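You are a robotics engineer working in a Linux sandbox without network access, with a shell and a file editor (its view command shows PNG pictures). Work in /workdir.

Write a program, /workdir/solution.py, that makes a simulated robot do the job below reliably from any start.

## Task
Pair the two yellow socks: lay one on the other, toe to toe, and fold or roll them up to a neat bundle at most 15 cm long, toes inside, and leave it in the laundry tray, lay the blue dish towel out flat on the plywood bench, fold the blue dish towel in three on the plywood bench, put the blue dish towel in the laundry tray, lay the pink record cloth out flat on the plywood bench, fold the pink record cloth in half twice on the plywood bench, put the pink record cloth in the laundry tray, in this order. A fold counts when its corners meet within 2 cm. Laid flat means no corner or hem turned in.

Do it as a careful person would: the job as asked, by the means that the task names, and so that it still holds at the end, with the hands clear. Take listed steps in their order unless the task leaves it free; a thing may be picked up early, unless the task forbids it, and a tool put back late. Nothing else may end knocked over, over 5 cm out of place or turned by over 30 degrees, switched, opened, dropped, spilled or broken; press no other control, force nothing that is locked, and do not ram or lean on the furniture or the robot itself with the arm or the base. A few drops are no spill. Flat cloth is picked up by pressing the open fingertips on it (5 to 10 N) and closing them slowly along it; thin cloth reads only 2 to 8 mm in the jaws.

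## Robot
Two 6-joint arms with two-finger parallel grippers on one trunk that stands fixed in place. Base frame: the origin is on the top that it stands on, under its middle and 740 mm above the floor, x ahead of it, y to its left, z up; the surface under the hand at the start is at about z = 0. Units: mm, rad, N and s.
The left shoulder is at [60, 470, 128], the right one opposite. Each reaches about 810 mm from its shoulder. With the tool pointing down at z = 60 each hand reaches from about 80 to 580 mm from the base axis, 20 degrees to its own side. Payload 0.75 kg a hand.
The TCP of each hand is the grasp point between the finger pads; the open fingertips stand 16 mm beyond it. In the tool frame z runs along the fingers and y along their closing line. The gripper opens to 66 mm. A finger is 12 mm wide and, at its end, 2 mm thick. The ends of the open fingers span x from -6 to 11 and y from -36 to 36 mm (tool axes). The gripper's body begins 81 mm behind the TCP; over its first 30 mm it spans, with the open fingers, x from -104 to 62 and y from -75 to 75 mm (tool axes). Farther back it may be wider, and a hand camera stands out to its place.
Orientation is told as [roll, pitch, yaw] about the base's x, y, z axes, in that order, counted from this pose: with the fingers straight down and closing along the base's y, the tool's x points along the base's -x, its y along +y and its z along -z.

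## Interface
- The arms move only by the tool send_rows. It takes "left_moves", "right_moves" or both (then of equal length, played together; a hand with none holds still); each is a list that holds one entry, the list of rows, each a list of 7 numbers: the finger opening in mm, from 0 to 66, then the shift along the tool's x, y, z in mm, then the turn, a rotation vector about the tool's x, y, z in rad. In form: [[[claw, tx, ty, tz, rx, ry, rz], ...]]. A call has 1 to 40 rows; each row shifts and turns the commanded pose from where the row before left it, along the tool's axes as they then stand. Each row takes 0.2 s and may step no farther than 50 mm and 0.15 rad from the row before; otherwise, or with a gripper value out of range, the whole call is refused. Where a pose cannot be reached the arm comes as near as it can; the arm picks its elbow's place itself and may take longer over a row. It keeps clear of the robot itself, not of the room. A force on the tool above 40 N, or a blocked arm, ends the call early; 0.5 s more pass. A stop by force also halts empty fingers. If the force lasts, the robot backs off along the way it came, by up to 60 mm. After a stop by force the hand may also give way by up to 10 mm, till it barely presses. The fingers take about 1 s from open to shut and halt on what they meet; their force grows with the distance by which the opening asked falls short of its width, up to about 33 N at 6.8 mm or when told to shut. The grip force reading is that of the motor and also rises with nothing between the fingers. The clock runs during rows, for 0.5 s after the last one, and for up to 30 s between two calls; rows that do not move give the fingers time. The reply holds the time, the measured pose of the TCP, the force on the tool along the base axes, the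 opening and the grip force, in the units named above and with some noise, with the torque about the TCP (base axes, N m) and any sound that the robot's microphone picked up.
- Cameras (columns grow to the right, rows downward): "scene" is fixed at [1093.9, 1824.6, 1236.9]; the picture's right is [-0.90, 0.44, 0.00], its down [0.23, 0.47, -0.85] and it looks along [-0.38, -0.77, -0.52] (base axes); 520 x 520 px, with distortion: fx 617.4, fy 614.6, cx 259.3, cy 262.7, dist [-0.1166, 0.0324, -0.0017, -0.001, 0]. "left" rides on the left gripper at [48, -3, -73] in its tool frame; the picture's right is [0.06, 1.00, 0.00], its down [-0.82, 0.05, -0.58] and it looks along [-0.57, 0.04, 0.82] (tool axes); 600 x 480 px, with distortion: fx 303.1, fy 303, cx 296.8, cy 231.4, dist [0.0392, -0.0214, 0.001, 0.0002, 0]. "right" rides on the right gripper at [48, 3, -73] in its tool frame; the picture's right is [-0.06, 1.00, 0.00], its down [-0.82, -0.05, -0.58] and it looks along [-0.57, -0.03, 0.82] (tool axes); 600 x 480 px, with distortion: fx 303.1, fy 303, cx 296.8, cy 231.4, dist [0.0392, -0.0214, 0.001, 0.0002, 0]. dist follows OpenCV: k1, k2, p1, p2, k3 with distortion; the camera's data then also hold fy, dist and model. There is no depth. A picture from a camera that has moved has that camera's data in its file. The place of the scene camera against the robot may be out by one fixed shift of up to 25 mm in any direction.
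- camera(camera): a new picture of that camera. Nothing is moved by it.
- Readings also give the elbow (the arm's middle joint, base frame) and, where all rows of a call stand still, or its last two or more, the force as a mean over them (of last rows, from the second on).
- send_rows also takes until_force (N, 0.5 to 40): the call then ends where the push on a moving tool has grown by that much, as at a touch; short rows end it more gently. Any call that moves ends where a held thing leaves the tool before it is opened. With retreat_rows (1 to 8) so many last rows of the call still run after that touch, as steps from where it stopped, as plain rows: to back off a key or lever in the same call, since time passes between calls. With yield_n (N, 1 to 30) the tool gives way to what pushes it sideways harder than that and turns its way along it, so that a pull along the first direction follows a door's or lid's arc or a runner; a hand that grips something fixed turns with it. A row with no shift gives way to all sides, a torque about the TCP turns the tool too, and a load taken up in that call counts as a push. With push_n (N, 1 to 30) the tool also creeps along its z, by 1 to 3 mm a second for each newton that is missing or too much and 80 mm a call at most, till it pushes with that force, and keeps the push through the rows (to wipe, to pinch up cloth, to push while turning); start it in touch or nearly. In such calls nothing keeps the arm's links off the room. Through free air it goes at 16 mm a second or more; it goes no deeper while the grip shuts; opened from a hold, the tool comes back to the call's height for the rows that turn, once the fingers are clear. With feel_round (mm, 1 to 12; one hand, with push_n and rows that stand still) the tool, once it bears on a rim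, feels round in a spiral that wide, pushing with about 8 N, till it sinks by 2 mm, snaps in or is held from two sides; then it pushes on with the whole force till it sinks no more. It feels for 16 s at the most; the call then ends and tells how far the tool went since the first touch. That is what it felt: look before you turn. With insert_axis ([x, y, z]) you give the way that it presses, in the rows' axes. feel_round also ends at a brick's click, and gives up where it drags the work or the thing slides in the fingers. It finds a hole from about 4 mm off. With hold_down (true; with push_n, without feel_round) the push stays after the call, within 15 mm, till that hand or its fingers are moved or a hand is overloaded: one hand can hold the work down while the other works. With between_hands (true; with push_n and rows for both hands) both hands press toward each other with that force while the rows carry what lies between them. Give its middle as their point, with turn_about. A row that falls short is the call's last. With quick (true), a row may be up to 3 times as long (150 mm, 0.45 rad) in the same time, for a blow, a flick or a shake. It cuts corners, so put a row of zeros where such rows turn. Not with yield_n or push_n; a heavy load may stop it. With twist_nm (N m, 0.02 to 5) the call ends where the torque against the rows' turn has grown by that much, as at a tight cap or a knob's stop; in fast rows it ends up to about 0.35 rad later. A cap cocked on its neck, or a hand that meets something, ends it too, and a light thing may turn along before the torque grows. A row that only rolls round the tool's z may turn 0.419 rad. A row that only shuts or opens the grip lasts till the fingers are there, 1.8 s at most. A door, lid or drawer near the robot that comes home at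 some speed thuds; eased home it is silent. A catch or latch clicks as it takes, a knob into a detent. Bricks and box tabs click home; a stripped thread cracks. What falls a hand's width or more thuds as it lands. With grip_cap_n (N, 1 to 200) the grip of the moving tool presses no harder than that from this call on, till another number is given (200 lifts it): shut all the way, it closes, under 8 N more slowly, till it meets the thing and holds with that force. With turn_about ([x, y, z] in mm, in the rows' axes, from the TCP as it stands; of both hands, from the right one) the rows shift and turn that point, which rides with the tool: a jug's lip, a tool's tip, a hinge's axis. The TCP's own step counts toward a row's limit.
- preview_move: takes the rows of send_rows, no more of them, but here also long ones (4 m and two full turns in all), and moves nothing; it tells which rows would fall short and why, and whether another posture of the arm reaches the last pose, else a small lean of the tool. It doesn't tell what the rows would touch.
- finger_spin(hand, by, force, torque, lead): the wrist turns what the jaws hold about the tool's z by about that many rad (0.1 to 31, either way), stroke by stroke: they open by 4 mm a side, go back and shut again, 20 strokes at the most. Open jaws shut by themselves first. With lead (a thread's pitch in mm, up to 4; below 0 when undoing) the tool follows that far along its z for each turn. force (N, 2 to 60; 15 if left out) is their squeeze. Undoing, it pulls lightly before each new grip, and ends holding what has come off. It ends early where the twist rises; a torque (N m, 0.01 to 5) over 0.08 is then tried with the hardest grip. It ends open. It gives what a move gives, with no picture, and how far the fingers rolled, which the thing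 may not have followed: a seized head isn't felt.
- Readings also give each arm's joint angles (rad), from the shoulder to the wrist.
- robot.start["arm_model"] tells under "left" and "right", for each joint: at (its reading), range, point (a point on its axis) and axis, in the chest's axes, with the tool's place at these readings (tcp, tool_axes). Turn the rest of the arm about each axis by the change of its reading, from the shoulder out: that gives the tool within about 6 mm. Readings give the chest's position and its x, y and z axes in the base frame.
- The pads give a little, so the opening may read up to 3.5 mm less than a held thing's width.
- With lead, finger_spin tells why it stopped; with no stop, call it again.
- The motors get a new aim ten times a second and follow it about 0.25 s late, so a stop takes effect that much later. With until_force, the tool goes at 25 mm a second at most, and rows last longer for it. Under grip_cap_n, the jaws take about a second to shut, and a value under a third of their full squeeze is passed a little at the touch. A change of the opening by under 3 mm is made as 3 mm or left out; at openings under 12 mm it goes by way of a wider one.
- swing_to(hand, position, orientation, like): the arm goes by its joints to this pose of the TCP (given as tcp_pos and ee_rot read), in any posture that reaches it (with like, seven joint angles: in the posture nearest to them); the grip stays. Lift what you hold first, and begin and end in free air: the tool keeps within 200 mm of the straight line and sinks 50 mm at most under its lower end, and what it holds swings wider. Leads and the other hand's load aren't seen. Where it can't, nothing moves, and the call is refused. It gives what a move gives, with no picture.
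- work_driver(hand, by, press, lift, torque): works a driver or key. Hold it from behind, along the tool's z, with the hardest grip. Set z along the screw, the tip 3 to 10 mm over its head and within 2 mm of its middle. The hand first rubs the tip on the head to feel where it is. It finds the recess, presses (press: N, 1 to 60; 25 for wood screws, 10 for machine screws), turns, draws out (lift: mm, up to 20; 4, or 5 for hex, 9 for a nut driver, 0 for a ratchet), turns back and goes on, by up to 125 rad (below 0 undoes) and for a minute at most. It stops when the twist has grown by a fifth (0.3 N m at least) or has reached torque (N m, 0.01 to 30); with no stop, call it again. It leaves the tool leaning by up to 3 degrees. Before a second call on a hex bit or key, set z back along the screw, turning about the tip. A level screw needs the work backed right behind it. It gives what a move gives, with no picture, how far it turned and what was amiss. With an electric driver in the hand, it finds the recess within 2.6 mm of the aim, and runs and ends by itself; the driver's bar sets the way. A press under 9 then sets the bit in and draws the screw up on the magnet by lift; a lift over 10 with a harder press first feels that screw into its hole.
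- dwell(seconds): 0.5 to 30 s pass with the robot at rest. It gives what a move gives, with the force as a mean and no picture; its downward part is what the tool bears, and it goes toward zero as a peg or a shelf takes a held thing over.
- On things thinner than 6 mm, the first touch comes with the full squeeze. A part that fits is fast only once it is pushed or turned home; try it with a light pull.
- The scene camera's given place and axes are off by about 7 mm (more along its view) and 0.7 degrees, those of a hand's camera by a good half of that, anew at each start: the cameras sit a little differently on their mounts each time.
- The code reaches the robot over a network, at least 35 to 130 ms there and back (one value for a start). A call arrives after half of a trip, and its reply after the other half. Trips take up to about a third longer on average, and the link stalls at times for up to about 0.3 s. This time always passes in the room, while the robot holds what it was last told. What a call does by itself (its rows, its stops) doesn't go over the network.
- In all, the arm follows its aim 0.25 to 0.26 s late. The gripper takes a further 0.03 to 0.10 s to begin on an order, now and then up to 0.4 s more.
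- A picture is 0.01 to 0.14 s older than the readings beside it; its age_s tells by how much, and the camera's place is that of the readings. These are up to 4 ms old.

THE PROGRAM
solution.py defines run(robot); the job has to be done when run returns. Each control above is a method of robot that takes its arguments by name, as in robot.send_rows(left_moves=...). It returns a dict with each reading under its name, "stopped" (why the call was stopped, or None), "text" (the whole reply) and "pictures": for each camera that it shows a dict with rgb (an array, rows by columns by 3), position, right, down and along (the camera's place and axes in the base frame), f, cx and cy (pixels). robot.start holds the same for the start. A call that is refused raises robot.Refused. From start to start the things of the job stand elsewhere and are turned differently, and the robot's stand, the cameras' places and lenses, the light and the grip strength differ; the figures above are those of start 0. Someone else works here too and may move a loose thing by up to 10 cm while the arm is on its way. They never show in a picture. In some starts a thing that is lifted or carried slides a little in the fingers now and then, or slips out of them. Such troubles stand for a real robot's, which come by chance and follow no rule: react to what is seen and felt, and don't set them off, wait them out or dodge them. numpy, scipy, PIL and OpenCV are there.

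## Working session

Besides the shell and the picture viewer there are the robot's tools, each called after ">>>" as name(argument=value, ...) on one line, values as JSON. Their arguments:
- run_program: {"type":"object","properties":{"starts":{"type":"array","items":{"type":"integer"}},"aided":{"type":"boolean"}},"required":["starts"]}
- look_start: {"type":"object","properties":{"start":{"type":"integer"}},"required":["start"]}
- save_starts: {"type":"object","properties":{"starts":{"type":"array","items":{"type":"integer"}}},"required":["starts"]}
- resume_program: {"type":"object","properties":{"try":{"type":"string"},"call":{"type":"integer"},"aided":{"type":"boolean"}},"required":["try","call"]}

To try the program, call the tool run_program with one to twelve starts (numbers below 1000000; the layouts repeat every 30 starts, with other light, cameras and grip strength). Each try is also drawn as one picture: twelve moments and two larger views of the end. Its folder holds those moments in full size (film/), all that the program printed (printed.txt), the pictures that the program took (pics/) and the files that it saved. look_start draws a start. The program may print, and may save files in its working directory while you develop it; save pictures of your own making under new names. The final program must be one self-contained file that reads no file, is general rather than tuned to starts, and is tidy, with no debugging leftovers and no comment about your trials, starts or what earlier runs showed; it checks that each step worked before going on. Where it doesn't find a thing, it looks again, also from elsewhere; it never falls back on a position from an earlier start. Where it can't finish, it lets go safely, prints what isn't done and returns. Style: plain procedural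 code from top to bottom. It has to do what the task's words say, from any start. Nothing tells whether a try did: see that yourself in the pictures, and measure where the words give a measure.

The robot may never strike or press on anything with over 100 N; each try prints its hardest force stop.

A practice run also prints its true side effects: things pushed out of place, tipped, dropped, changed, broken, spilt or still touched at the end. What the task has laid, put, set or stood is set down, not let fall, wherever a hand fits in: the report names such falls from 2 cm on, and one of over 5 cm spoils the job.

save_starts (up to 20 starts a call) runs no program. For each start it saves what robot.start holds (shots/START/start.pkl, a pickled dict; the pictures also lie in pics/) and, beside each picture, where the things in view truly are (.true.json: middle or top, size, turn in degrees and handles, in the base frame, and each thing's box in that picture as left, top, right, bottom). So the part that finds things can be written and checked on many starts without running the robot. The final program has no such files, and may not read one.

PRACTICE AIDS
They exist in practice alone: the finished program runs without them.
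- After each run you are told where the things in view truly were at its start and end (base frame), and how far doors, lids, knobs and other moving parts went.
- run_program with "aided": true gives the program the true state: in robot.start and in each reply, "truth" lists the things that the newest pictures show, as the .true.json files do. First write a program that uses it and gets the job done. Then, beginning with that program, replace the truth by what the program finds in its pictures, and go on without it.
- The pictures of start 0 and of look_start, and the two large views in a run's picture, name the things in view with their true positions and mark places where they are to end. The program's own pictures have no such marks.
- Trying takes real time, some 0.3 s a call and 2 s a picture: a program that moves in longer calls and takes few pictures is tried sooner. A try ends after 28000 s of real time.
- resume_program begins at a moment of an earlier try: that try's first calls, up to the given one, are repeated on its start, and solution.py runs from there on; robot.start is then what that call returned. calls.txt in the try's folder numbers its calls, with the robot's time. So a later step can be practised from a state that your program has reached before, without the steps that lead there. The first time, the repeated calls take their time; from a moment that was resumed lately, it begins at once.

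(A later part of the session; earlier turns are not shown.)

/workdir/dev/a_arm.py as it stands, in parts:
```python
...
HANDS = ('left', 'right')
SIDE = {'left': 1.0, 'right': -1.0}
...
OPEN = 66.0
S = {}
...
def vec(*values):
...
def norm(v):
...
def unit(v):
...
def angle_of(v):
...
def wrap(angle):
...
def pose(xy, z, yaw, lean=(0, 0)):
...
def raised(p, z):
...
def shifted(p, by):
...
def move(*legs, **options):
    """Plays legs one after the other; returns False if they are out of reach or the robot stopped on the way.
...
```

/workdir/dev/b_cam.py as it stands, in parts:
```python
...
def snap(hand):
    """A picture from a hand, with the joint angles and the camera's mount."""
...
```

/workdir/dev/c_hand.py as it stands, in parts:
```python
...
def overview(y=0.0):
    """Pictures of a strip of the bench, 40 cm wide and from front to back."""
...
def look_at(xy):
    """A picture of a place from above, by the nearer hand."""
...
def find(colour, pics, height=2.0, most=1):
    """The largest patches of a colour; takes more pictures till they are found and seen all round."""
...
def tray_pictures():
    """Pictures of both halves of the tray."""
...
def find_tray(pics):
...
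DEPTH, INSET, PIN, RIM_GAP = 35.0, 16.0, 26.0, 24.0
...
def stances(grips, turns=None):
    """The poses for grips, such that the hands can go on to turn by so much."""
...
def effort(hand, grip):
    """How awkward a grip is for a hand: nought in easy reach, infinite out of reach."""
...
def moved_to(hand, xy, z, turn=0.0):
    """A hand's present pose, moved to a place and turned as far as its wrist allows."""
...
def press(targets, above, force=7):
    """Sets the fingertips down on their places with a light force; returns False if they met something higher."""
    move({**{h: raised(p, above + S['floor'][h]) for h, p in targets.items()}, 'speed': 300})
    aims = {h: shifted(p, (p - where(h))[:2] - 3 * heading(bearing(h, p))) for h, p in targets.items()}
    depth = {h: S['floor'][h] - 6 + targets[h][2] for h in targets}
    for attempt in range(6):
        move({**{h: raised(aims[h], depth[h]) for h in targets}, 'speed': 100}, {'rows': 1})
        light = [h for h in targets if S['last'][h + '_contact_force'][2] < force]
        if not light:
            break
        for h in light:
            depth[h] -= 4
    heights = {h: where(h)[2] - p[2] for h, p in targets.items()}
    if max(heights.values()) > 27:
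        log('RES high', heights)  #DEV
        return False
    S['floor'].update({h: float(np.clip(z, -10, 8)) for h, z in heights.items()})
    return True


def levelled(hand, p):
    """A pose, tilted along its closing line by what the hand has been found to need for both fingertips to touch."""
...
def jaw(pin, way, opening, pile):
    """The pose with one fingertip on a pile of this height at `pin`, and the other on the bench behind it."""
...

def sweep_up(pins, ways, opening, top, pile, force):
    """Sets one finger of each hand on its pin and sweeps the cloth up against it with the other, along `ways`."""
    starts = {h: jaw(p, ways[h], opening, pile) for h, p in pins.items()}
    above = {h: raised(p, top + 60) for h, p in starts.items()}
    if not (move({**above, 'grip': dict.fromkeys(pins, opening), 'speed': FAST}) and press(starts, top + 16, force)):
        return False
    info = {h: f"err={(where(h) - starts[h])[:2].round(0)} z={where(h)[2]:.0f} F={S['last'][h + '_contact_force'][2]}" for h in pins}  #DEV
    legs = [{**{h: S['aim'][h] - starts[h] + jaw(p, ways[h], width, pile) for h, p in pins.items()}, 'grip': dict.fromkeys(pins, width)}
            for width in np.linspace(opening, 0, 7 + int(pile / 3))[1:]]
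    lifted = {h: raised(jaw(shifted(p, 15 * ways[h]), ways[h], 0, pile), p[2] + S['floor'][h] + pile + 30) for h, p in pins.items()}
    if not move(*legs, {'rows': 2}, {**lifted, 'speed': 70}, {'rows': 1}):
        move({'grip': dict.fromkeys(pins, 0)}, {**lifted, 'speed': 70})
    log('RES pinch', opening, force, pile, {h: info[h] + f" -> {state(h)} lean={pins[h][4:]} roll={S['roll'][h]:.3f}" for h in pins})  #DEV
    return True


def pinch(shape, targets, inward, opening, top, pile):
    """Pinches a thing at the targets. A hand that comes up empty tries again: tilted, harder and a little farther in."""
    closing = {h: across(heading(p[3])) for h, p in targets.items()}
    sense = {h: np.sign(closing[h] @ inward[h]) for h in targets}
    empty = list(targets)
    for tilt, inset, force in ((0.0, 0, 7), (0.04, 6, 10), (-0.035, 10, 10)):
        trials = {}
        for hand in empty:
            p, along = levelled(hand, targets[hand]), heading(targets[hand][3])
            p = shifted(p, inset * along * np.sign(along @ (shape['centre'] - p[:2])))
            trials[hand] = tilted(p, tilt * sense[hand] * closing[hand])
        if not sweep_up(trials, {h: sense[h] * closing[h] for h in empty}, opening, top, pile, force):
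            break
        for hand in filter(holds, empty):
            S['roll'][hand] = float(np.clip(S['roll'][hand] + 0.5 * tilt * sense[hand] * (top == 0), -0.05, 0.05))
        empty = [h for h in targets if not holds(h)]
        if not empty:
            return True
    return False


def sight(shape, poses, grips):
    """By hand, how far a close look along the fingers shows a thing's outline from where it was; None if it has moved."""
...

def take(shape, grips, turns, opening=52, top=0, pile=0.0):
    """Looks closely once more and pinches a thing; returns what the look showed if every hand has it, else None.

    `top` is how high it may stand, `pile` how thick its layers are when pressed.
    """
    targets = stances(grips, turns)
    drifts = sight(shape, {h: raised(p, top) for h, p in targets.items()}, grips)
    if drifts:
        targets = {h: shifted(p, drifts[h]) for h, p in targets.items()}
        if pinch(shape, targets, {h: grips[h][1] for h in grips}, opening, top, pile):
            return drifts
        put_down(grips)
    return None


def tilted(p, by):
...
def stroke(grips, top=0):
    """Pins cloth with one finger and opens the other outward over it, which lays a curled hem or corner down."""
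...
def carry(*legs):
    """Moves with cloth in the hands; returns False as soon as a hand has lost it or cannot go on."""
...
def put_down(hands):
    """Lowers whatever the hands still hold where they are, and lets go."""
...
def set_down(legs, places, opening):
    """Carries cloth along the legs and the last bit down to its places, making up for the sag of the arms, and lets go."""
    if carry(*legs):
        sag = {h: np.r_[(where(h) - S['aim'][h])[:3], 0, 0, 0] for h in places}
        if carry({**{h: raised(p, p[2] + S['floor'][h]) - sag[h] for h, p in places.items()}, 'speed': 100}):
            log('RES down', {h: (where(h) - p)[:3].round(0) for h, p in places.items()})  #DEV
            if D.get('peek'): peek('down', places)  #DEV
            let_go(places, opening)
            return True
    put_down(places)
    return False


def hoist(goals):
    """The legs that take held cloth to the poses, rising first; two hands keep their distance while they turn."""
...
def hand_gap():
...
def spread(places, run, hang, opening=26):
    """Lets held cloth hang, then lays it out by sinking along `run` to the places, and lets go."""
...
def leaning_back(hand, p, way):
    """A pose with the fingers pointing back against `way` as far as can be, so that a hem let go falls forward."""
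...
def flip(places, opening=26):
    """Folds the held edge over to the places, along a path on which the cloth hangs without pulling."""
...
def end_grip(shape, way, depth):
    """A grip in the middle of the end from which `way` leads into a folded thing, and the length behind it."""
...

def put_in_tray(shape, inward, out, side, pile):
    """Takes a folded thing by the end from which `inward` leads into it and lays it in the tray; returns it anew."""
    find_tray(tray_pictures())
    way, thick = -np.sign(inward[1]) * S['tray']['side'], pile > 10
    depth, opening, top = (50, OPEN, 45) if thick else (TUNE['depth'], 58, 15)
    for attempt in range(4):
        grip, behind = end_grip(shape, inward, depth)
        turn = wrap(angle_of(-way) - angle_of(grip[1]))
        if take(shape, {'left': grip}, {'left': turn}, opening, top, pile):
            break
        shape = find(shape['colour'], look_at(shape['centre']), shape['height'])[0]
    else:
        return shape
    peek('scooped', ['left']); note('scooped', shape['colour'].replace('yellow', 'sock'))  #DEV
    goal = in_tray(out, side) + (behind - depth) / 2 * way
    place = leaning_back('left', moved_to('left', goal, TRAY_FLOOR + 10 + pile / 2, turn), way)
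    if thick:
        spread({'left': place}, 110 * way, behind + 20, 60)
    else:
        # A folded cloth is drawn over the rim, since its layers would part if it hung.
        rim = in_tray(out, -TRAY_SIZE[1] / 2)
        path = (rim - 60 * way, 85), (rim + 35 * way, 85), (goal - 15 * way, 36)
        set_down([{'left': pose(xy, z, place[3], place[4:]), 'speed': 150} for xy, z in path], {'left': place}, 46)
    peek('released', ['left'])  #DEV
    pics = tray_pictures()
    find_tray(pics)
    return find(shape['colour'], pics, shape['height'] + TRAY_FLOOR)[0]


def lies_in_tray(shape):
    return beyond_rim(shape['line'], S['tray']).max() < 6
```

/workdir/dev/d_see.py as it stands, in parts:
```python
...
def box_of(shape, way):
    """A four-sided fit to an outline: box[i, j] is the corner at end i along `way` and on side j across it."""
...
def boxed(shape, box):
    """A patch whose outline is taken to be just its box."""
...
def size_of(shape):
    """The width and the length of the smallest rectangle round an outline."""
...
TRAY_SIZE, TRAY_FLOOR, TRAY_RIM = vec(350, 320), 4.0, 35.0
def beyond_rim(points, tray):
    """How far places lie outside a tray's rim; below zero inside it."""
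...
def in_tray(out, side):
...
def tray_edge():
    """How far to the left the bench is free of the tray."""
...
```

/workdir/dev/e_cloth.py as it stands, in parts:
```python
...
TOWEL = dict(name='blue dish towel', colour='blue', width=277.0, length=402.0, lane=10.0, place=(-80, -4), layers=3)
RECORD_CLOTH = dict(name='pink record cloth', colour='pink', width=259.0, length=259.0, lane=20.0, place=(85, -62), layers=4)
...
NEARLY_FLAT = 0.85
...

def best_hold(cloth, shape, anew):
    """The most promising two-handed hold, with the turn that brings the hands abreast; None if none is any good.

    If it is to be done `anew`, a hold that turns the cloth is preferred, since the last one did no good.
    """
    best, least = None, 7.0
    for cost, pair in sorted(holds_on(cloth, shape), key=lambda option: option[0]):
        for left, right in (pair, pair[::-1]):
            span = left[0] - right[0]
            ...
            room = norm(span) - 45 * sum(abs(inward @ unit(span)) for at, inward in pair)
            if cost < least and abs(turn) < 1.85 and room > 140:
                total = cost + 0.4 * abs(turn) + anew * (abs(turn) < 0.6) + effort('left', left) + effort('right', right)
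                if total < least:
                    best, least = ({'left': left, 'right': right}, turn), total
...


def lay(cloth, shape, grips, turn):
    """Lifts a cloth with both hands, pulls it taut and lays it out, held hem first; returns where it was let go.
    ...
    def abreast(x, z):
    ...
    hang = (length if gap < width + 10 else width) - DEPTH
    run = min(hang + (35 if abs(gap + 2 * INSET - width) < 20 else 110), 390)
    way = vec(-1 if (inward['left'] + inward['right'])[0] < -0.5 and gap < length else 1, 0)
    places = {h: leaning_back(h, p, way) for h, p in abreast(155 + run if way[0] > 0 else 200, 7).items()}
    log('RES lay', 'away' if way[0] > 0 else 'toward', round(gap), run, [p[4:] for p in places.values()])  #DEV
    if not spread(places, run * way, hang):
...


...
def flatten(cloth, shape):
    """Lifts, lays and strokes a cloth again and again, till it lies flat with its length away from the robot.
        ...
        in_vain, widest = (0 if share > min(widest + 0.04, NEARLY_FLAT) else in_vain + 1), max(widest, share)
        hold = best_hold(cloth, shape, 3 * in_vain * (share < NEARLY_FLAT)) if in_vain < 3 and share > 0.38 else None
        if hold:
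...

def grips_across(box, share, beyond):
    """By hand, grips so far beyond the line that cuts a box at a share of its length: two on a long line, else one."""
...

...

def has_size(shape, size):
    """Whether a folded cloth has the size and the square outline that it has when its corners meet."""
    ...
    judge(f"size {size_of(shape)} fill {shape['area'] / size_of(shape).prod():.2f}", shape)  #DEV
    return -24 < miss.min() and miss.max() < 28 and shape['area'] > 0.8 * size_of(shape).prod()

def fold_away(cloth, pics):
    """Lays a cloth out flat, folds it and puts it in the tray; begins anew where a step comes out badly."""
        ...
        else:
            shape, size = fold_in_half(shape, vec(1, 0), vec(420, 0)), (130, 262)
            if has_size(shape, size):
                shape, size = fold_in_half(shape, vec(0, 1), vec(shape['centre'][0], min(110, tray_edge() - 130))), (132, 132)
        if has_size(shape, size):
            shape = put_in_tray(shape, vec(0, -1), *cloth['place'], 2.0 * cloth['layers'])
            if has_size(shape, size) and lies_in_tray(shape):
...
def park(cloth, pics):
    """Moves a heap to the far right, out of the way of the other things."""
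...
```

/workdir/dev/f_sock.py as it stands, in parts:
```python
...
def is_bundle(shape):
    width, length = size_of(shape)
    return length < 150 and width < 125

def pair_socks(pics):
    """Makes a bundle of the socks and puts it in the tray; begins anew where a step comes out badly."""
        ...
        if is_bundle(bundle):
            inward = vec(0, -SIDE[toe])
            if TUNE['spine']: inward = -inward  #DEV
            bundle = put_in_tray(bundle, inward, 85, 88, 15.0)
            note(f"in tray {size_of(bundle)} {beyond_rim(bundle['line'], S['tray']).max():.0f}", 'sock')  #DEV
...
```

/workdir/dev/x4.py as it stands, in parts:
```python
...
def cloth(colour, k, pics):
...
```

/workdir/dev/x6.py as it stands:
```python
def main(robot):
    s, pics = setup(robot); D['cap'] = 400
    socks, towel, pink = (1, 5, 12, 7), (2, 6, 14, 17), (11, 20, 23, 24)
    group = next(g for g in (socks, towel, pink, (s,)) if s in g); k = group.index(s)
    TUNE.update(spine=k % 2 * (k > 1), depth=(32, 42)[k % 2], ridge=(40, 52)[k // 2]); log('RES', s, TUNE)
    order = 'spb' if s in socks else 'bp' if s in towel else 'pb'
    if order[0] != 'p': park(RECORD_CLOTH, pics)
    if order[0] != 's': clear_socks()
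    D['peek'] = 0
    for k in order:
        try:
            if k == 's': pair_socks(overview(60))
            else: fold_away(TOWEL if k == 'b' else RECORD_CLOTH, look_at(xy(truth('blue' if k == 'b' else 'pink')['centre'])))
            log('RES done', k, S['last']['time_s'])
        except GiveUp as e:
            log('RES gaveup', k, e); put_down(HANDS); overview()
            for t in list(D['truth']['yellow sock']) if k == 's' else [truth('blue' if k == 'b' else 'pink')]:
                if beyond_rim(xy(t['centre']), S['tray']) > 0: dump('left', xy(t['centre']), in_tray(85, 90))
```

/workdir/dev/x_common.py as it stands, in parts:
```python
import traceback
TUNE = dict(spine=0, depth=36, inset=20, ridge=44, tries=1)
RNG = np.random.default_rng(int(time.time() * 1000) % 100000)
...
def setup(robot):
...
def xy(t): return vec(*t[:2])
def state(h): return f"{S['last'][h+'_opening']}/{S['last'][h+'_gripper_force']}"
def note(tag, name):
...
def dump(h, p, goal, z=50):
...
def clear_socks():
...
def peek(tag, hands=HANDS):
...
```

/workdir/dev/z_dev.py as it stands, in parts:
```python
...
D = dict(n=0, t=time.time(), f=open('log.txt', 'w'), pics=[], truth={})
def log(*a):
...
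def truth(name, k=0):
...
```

```bash
cd /workdir/dev; mkdir -p old5; cp a_arm.py b_cam.py c_hand.py d_see.py e_cloth.py f_sock.py g_run.py old5/; python3 - <<'E'
import re
def sub(f,a,b):
    s=open(f).read(); assert s.count(a)==1,(f,a,s.count(a)); open(f,'w').write(s.replace(a,b))
c='c_hand.py'
sub(c,"depth = {h: S['floor'][h] - 6 + targets[h][2] for h in targets}","depth = {h: S['floor'][h] + targets[h][2] - 0.8 * force for h in targets}")
sub(c,'''def sweep_up(pins, ways, opening, top, pile, force):
    """Sets one finger of each hand on its pin and sweeps the cloth up against it with the other, along `ways`."""''',
'''def sweep_up(pins, ways, opening, top, pile, force, least=0.0):
    """Sets one finger of each hand on its pin and sweeps the cloth up against it with the other, along `ways`.

    If a hand then holds less than `least` mm, all sweep back, which smooths the cloth out again.
    """''')
sub(c,'''    legs = [{**{h: S['aim'][h] - starts[h] + jaw(p, ways[h], width, pile) for h, p in pins.items()}, 'grip': dict.fromkeys(pins, width)}
            for width in np.linspace(opening, 0, 7 + int(pile / 3))[1:]]
    lifted = {h: raised(jaw(shifted(p, 15 * ways[h]), ways[h], 0, pile), p[2] + S['floor'][h] + pile + 30) for h, p in pins.items()}
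    if not move(*legs, {'rows': 2}, {**lifted, 'speed': 70}, {'rows': 1}):
        move({'grip': dict.fromkeys(pins, 0)}, {**lifted, 'speed': 70})
''','''    legs = [{**{h: S['aim'][h] - starts[h] + jaw(p, ways[h], width, pile) for h, p in pins.items()}, 'grip': dict.fromkeys(pins, width)}
            for width in np.linspace(opening, 0, 7 + int(pile / 3))]
    lifted = {h: raised(jaw(shifted(p, 15 * ways[h]), ways[h], 0, pile), p[2] + S['floor'][h] + pile + 30) for h, p in pins.items()}
    shut, lift = legs[1:] + [{'rows': 2}], [{**lifted, 'speed': 70}, {'rows': 1}]
    if least:
        move(*shut)
        snap('left'); note(f"shut {opening} {force} {pile} { {h: info[h] + ' ' + state(h) + ' F2=' + str(S['last'][h + '_contact_force'][2]) for h in pins} }", D.get('c', 'pink'))  #DEV
        if min(S['last'][h + '_opening'] for h in pins) < least:
            move(*legs[-2::-1], {'rows': 1}, {**above, 'speed': 150})
            snap('left'); note('undone', D.get('c', 'pink'))  #DEV
            return True
        shut = []
    if not move(*shut, *lift):
        move({'grip': dict.fromkeys(pins, 0)}, *lift)
''')
s=open(c).read(); a=s.index('def put_in_tray'); b=s.index('def lies_in_tray')
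s=s[:a]+'''def put_in_tray(shape, out, side, pile, depth):
    """Takes a folded thing by its left end and lays it in the tray; returns it anew."""
    find_tray(tray_pictures())
    way, thick = S['tray']['side'], pile > 10
    for attempt in range(4):
        grip, behind = end_grip(shape, vec(0, -1), depth)
        turn = wrap(angle_of(-way) - angle_of(grip[1]))
        if take(shape, {'left': grip}, {'left': turn}, min(depth + 20, OPEN), 45 if thick else 15, pile, 7 if thick else TUNE['force']):
            break
        shape = find(shape['colour'], look_at(shape['centre']), shape['height'])[0]
    else:
        return shape
    peek('scooped', ['left']); note('scooped', shape['colour'].replace('yellow', 'sock'))  #DEV
    goal = in_tray(out, side) + (behind - depth) / 2 * way
    place = leaning_back('left', moved_to('left', goal, TRAY_FLOOR + 12 + pile / 2, turn), way)
    if thick:
        spread({'left': place}, 110 * way, behind + 20, 60)
    else:
        # A folded cloth is drawn over the rim, since its layers would part if it hung.
        rim = in_tray(out, -TRAY_SIZE[1] / 2)
        path = (rim - 60 * way, 85), (rim + 35 * way, 85), (goal - 15 * way, 36)
        set_down([{'left': pose(xy, z, place[3], place[4:]), 'speed': 150} for xy, z in path], {'left': place}, 56)
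    peek('released', ['left'])  #DEV
    pics = tray_pictures()
    find_tray(pics)
    return find(shape['colour'], pics, shape['height'] + TRAY_FLOOR)[0]


'''+s[b:]
open(c,'w').write(s)
sub(c,"def pinch(shape, targets, inward, opening, top, pile):","def pinch(shape, targets, inward, opening, top, pile, force):")
sub(c,"for tilt, inset, force in ((0.0, 0, 7), (0.04, 6, 10), (-0.035, 10, 10)):","for tilt, inset, harder in ((0.0, 0, 0), (0.04, 6, 3), (-0.035, 10, 3)):")
sub(c,"opening, top, pile, force):\n            break","opening, top, pile, force + harder):\n            break")
sub(c,"def take(shape, grips, turns, opening=52, top=0, pile=0.0):","def take(shape, grips, turns, opening=52, top=0, pile=0.0, force=7):")
sub(c,"for h in grips}, opening, top, pile):","for h in grips}, opening, top, pile, force):")
sub(c,"            if D.get('peek'): peek('down', places)  #DEV\n","            if D.get('peek'): peek('down', places)  #DEV\n")
f='f_sock.py'
sub(f,'''            inward = vec(0, -SIDE[toe])
            if TUNE['spine']: inward = -inward  #DEV
            bundle = put_in_tray(bundle, inward, 85, 88, 15.0)''','''            bundle = put_in_tray(bundle, 85, 88, 15.0, 50)''')
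sub(f,'''    width, length = size_of(shape)
    return length < 150 and width < 125''','''    width, length = size_of(shape)
    return width < 122 and length < 140 and np.linalg.norm(shape['line'][:, None] - shape['line'], axis=-1).max() < 152''')
e='e_cloth.py'
sub(e,"def best_hold(cloth, shape, anew):","def best_hold(cloth, shape, anew, shun):")
sub(e,'''            if cost < least and abs(turn) < 1.85 and room > 140:
                total = cost + 0.4 * abs(turn) + anew * (abs(turn) < 0.6) + effort('left', left) + effort('right', right)
''','''            if cost < least and abs(turn) < 1.85 and room > 140 + 70 * np.clip(abs(turn) - 0.5, 0, 1):
                again = all(any(norm(at - p) < 60 for p in shun) for at, inward in pair)
                total = cost + 0.4 * abs(turn) + anew * (abs(turn) < 0.6) + 2.5 * again + effort('left', left) + effort('right', right)
''')
sub(e,"3 * in_vain * (share < NEARLY_FLAT)) if","3 * in_vain * (share < NEARLY_FLAT), shun) if")
sub(e,'''    run = min(hang + (35 if abs(gap + 2 * INSET - width) < 20 else 110), 390)
    way = vec(-1 if (inward['left'] + inward['right'])[0] < -0.5 and gap < length else 1, 0)
    places = {h: leaning_back(h, p, way) for h, p in abreast(155 + run if way[0] > 0 else 200, 7).items()}''',
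'''    way = vec(-1 if (inward['left'] + inward['right'])[0] < -0.5 and gap < length else 1, 0)
    run = min(hang + (35 if abs(gap + 2 * INSET - width) < 20 else 110), 390 if way[0] > 0 else 370)
    places = {h: leaning_back(h, p, way) for h, p in abreast(155 + run if way[0] > 0 else 220, 7).items()}''')
s=open(e).read(); a=s.index('def grips_across'); b=s.index('def has_size')
s=s[:a]+'''def grips_across(box, share, beyond, inset=20):
    """By hand, grips so far beyond the line that cuts a box at a share of its length: two on a long line, else one."""
    line, inward = (1 - share) * box[0] + share * box[1], unit((box[1] - box[0]).sum(0))
    hands = HANDS if norm(line[0] - line[1]) > 200 else HANDS[:1]
    line = line[np.argsort(-line[:, len(hands) - 1])] + beyond * inward
    return {h: (at + inset * unit(line.mean(0) - at), inward) for h, at in zip(hands, line)}


def take_crease(shape, way, share, least, tries):
    """Pinches a ridge up along the line at this share of a cloth's length; returns the grips, or None."""
    box = box_of(shape, way)
    grips = grips_across(box, share, 0, tries[0][0])
    turns = dict.fromkeys(grips, 0.0)
    drifts = sight(boxed(shape, box), stances(grips, turns), grips)
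    D['c'] = shape['colour']; note(f"fold {way} {box.reshape(4, 2).round(0).tolist()} here {drifts}", shape['colour'])  #DEV
    for inset, opening, force, drag, tilt in tries if drifts else ():
        grips = grips_across(box, share, drag * opening / 2, inset)
        pins = {h: tilted(levelled(h, shifted(p, drifts[h])), tilt * grips[h][1]) for h, p in stances(grips, turns).items()}
        log('RES try', inset, opening, force, drag, tilt)  #DEV
        sweep_up(pins, {h: max(drag, 0.05) * grips[h][1] for h in grips}, opening, 0, 0.0, force, least)
        if all(map(holds, grips)):
            peek('ridge', grips); note('ridge', shape['colour'])  #DEV
            D['drag'] = drag, opening  #DEV
            return grips
    put_down(grips)
    return None


def fold_in_three(shape, way):
    """Takes a cloth a third along `way` and lays that crease on the far hem, the first third trailing on top."""
    box = box_of(shape, way)
    ends = grips_across(box, 1.0, 4 - TUNE['one'][0][1] * (1 - TUNE['one'][0][3] / 2))
    there = sight(boxed(shape, box), stances(ends, dict.fromkeys(ends, 0.0)), ends)
    if there and take_crease(shape, way, 1 / 3, 0.9, TUNE['one']):
        places = {h: pose(at + there[h], 10, S['aim'][h][3], S['aim'][h][4:]) for h, (at, inward) in ends.items()}
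        if flip({h: leaning_back(h, p, ends[h][1]) for h, p in places.items()}):
            snap('left'); note('laid', shape['colour'])  #DEV
            stroke({h: (p[:2] - PIN * ends[h][1], -ends[h][1]) for h, p in places.items()})
    return find(shape['colour'], overview(shape['centre'][1]), 6.0)[0]


def fold_in_half(shape, way, goal, least, tries):
    """Lifts a cloth by its middle line till both halves hang, and lays them down along `way`, the crease at the goal."""
    grips = take_crease(shape, way, 0.5, least, tries)
    if grips:
        gap, turn = hand_gap() * (len(grips) == 2), wrap(angle_of(way) - angle_of(grips['left'][1]))
        if not gap: goal = vec(S['aim']['left'][0], goal[1])
        places = {h: leaning_back(h, pose(goal + vec(0, SIDE[h] * gap / 2), 8, S['aim'][h][3] + turn, S['aim'][h][4:]), way) for h in grips}
        carry(*hoist({h: raised(shifted(p, -200 * way), 160) for h, p in places.items()})); peek('hang', grips); note('hang', shape['colour'])  #DEV
        if spread(places, 200 * way, 115, 30) and gap:
            snap('left'); note('laid', shape['colour'])  #DEV
            stroke({h: (p[:2] - PIN * way, -way) for h, p in places.items()})
    return find(shape['colour'], overview(shape['centre'][1]), 6.0)[0]


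'''+s[b:]
open(e,'w').write(s)
sub(e,"fold_in_half(shape, vec(1, 0), vec(420, 0)), (130, 262)","fold_in_half(shape, vec(1, 0), vec(420, 0), 0.9, TUNE['one']), (130, 262)")
sub(e,"min(110, tray_edge() - 130))), (132, 132)","min(110, tray_edge() - 130)), 2.55, TUNE['two']), (132, 132)")
sub(e,"put_in_tray(shape, vec(0, -1), *cloth['place'], 2.0 * cloth['layers'])","put_in_tray(shape, *cloth['place'], TUNE['pile'], TUNE['depth'] if cloth is TOWEL else 36)")
sub(e,"miss.max() < 28 and","miss.max() < 36 and")
sub('x_common.py',"TUNE = dict(spine=0, depth=36, inset=20, ridge=44, tries=1)","""TWO = [(65, 66, 20, 1, 0.02), (35, 52, 12, 1, 0), (65, 60, 20, 0, 0), (35, 60, 20, 0, 0), (20, 52, 12, 0, 0), (50, 66, 27, 1, 0)]
def ONE(drag, op=44, f=14): return [(20, op, f, drag, 0), (26, op, f + 4, drag, 0.03), (30, op, f + 4, drag, -0.03)]
TUNE = dict(depth=46, pile=2.0, force=10, one=ONE(0), two=TWO, tries=1)""")
open('x6.py','w').write('''def main(robot):
    s, pics = setup(robot); D['cap'] = 545
    layouts = (11, 20, 23, 24, 3, 8, 16, 27, 6, 14, 10, 19); k = layouts.index(s) if s in layouts else 0
    TUNE.update(one=ONE((k // 2 + k // 6) % 2), two=TWO[k % 6:] + TWO[:k % 6], depth=(46, 38)[k % 2], force=(10, 16)[k // 3 % 2]); log('RES', s, TUNE)
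    order = 'pb' if k < 8 else 'bp'
    if order[0] != 'p': park(RECORD_CLOTH, pics)
    clear_socks()
    D['peek'] = 0
    for k in order:
        try:
            fold_away(TOWEL if k == 'b' else RECORD_CLOTH, look_at(xy(truth('blue' if k == 'b' else 'pink')['centre'])))
            log('RES done', k, S['last']['time_s'])
        except GiveUp as e:
            log('RES gaveup', k, e); put_down(HANDS); overview()
            t = truth('blue' if k == 'b' else 'pink')
            if beyond_rim(xy(t['centre']), S['tray']) > -60: dump('left', xy(t['centre']), in_tray(85, -20))
''')
E
cat dry.py x7.py
```

```text
"""dry run against a kinematic stand-in with a still, painted bench, to catch crashes"""
import sys,pickle,json,os,numpy as np,runpy,cv2
from scipy.spatial.transform import Rotation as Rot
s=sys.argv[1]; st=pickle.load(open(f'/workdir/shots/{s}/start.pkl','rb'))
st['truth']=json.load(open(f'/workdir/shots/{s}/pics/000_scene.true.json'))['things']
os.makedirs('/tmp/dry',exist_ok=True); os.chdir('/tmp/dry')
g=runpy.run_path('/workdir/solution.py'); G=g['run'].__globals__
R0=np.diag([-1.,1,-1])
bench=np.zeros((900,1400,3),np.uint8); bench[:]=(190,160,115)
def paint(pts,c): cv2.fillPoly(bench,[np.int32([(y+700,x) for x,y in pts])],c)
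paint([(280,280),(630,280),(630,600),(280,600)],(225,225,225))
for a in sys.argv[2:]:
    if a=='blue': paint([(160,-130),(560,-130),(560,145),(160,145)],(60,100,160)); paint([(250,-200),(330,-200),(330,-380),(250,-380)],(175,95,115))
    if a=='pink': paint([(190,-65),(440,-65),(440,185),(190,185)],(175,95,115))
    if a=='half': paint([(190,-65),(320,-65),(320,195),(190,195)],(175,95,115))
    if a=='heap': paint([(520,-180),(620,-240),(600,-400),(550,-447),(500,-330)],(60,100,160)); paint([(250,-200),(330,-170),(350,-380),(250,-380)],(175,95,115))
    if a=='sock':
        paint([(250,-200),(330,-200),(330,-380),(250,-380)],(175,95,115))
        cv2.polylines(bench,[np.int32([(y+700,x) for x,y in [(420,-165),(330,-51),(400,120)]])],False,(200,160,50),75)
        cv2.polylines(bench,[np.int32([(y+700,x) for x,y in [(170,-30),(180,230)]])],False,(200,160,50),65)
def frames(r,h): return np.array(r[h+'_tcp_pos'],float),Rot.from_euler('xyz',r[h+'_ee_rot']).as_matrix()@R0
class Robot:
    Refused=RuntimeError
    def __init__(s): s.start=st; s.r=dict(st,text='')
    def send_rows(s,**k):
        r=dict(s.r)
        for h in ('left','right'):
            for row in k.get(h+'_moves',[[]])[0]:
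                m=3 if k.get('quick') else 1
                assert np.linalg.norm(row[1:4])<=50*m and np.linalg.norm(row[4:])<=0.15*m and 0<=row[0]<=66,row
                p,R=frames(r,h); p=p+R@row[1:4]; R=R@Rot.from_rotvec(row[4:]).as_matrix()
                r[h+'_tcp_pos']=p; r[h+'_ee_rot']=Rot.from_matrix(R@R0).as_euler('xyz'); q=G['inverse'](h,p,R); q[[0,3,5]]*=-G['SIDE'][h]
                r[h+'_joint angles']=np.insert(q,2,0); r[h+'_opening']=max(row[0],2); r[h+'_contact_force']=[0,0,10]; r[h+'_gripper_force']=20*(row[0]==0)
        r['time_s']=round(r['time_s']+0.55+0.2*len(k.get('left_moves',k.get('right_moves'))[0]),1); s.r=r; return r
    def camera(s,camera):
        if camera=='scene': return st
        c=dict(st['pictures'][camera]); p0,R_0=frames(st,camera); p,R=frames(s.r,camera); M=R@R_0.T
        c['position']=p+M@(np.array(c['position'])-p0)
        for k in ('right','down','along'): c[k]=M@c[k]
        u,v=np.meshgrid(np.arange(600.),np.arange(480.)); d=((u-c['cx'])/c['f'])[...,None]*c['right']+((v-c['cy'])/c['f'])[...,None]*c['down']+c['along']
        P=c['position']+d*(c['position'][2]/np.maximum(-d[...,2:],1e-3)); c['dist']=[0]*5
        c['rgb']=cv2.remap(bench,np.float32(P[...,1]+700),np.float32(P[...,0]),1)
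        return dict(pictures={camera:c},truth=st['truth'])
def cal(p):
    f=np.full((480,600),255,np.uint8)
    for o in G['FINGER_OUTLINES']: cv2.fillPoly(f,[np.array(o)],0)
    G['S']['free']=dict(left=f,right=f)
G['calibrate']=cal; G['keep']=lambda*a:0
def lw(p): G['S']['wood']={h:np.log(np.array([192,117])/162) for h in ('left','right')}
G['learn_bench']=lambda p:(lw(p),G['S'].update(bench=np.ones((410,650),bool)))
g['run'](Robot())
def main(robot):
    s, pics = setup(robot); global has_size; has_size = lambda *a: True; log('RES', s)
    import sys
    if 'blue' in sys.argv:
        sh = find('blue', overview())[0]
        lay(TOWEL, sh, *best_hold(TOWEL, sh, 0))
        for w in (1, -1): fold_in_three(sh, vec(w, 0))
        for w in (1, -1): put_in_tray(find('pink', pics)[0], vec(0, w), 85, 88, 15.0)
    if 'pink' in sys.argv:
        sh = find('pink', overview())[0]; lay(RECORD_CLOTH, sh, *best_hold(RECORD_CLOTH, sh, 0))
        sh, held = flatten(RECORD_CLOTH, sh)
        fold_in_half(sh, vec(1, 0), vec(420, 0))
    if 'half' in sys.argv:
        sh = find('pink', overview())[0]; fold_in_half(sh, vec(0, 1), vec(380, 110)); put_in_tray(sh, vec(0, -1), 85, -52, 8.0)
    if 'sock' in sys.argv: clear_socks(); pair_socks(overview(60))
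```

```bash
cd /workdir/dev; cat > x7.py <<'E'
def main(robot):
    s, pics = setup(robot); global has_size; has_size = lambda *a: True; log('RES', s)
    import sys
    if 'blue' in sys.argv:
        sh = find('blue', overview())[0]
        lay(TOWEL, sh, *best_hold(TOWEL, sh, 0, []))
        for w in (1, -1): fold_in_three(sh, vec(w, 0))
        put_in_tray(find('pink', pics)[0], 85, 88, 15.0, 50)
    if 'pink' in sys.argv:
        sh = find('pink', overview())[0]; lay(RECORD_CLOTH, sh, *best_hold(RECORD_CLOTH, sh, 0, [vec(0, 0)]))
        sh, held = flatten(RECORD_CLOTH, sh)
        fold_in_half(sh, vec(1, 0), vec(420, 0), 0.9, TUNE['one'])
    if 'half' in sys.argv:
        sh = find('pink', overview())[0]; fold_in_half(sh, vec(0, 1), vec(380, 110), 2.55, TWO); fold_in_half(sh, vec(0, 1), vec(380, 110), 1.55, TWO); put_in_tray(sh, 85, -52, 2.0, 36)
    if 'sock' in sys.argv: clear_socks(); pair_socks(overview(60))
E
python3 build.py x7; for m in blue pink half; do python3 dry.py 0 $m; grep -E "crashed|Error|unreach|RES try|RES end" /tmp/dry/log.txt | cut -c1-150; done; grep -A12 "RES try 35 52" /tmp/dry/log.txt | head -14 | cut -c1-150; python3 build.py x6
```

```text
RES try 20 44 14 0 0
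RES try 20 44 14 0 0
RES end wall 17:05:35
RES try 20 44 14 0 0
RES end wall 17:05:39
RES try 65 66 20 1 0.02
RES try 35 52 12 1 0
RES try 65 60 20 0 0
RES try 35 60 20 0 0
RES try 20 52 12 0 0
RES try 50 66 27 1 0
RES try 65 66 20 1 0.02
RES end wall 17:05:45
RES try 35 52 12 1 0
[41] rows=1 t=27.6 real=3   | l [283.  64.  60.] [ 0.  0. -0.] lag[ 0. -0.  0.] Fz=10 op=52.0/0
[42] rows=1 t=28.4 real=3   | l [283.  64.   6.] [ 0.  0. -0.] lag[ 0. -0.  0.] Fz=10 op=52.0/0
[43] rows=3 t=29.6 real=3   | l [282.  67. -20.] [ 0.  0. -0.] lag[ 0. -0.  0.] Fz=10 op=52.0/0
[44] rows=2 t=30.6 real=3   | l [282.  67. -24.] [ 0.  0. -0.] lag[ 0. -0.  0.] Fz=10 op=52.0/0
[45] rows=2 t=31.6 real=3   | l [282.  67. -28.] [ 0.  0. -0.] lag[ 0. -0.  0.] Fz=10 op=52.0/0
[46] rows=2 t=32.5 real=3   | l [282.  67. -32.] [ 0.  0. -0.] lag[ 0. -0.  0.] Fz=10 op=52.0/0
[47] rows=2 t=33.4 real=3   | l [282.  67. -36.] [ 0.  0. -0.] lag[ 0. -0.  0.] Fz=10 op=52.0/0
[48] rows=2 t=34.3 real=3   | l [282.  67. -40.] [ 0.  0. -0.] lag[ 0. -0.  0.] Fz=10 op=52.0/0
[49] rows=8 t=36.4 real=3   | l [282.  93. -40.] [ 0.  0. -0.] lag[ 0. -0.  0.] Fz=10 op=2/20
[50] cam left
RES shut 52 12 0.0 {'left': 'err=[-1.  3.] z=-40 F=10 2/20 F2=10'} view 0 t 36.4 [[416, -369, 1], [390, -295, 1], [405, -178, 1], [388, -298, 36]] ope
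[51] rows=11 t=39.1 real=3   | l [283.  64.  60.] [ 0.  0. -0.] lag[ 0. -0.  0.] Fz=10 op=52.0/0
```

```bash
cd /workdir/dev; sed -i "s/targets\[h\]\[2\] - 0.8 \* force for h/targets[h][2] - 2.5 - force \/ 2 for h/" c_hand.py; grep -n "force / 2" c_hand.py; python3 build.py x6
```

```text
191:    depth = {h: S['floor'][h] + targets[h][2] - 2.5 - force / 2 for h in targets}
```

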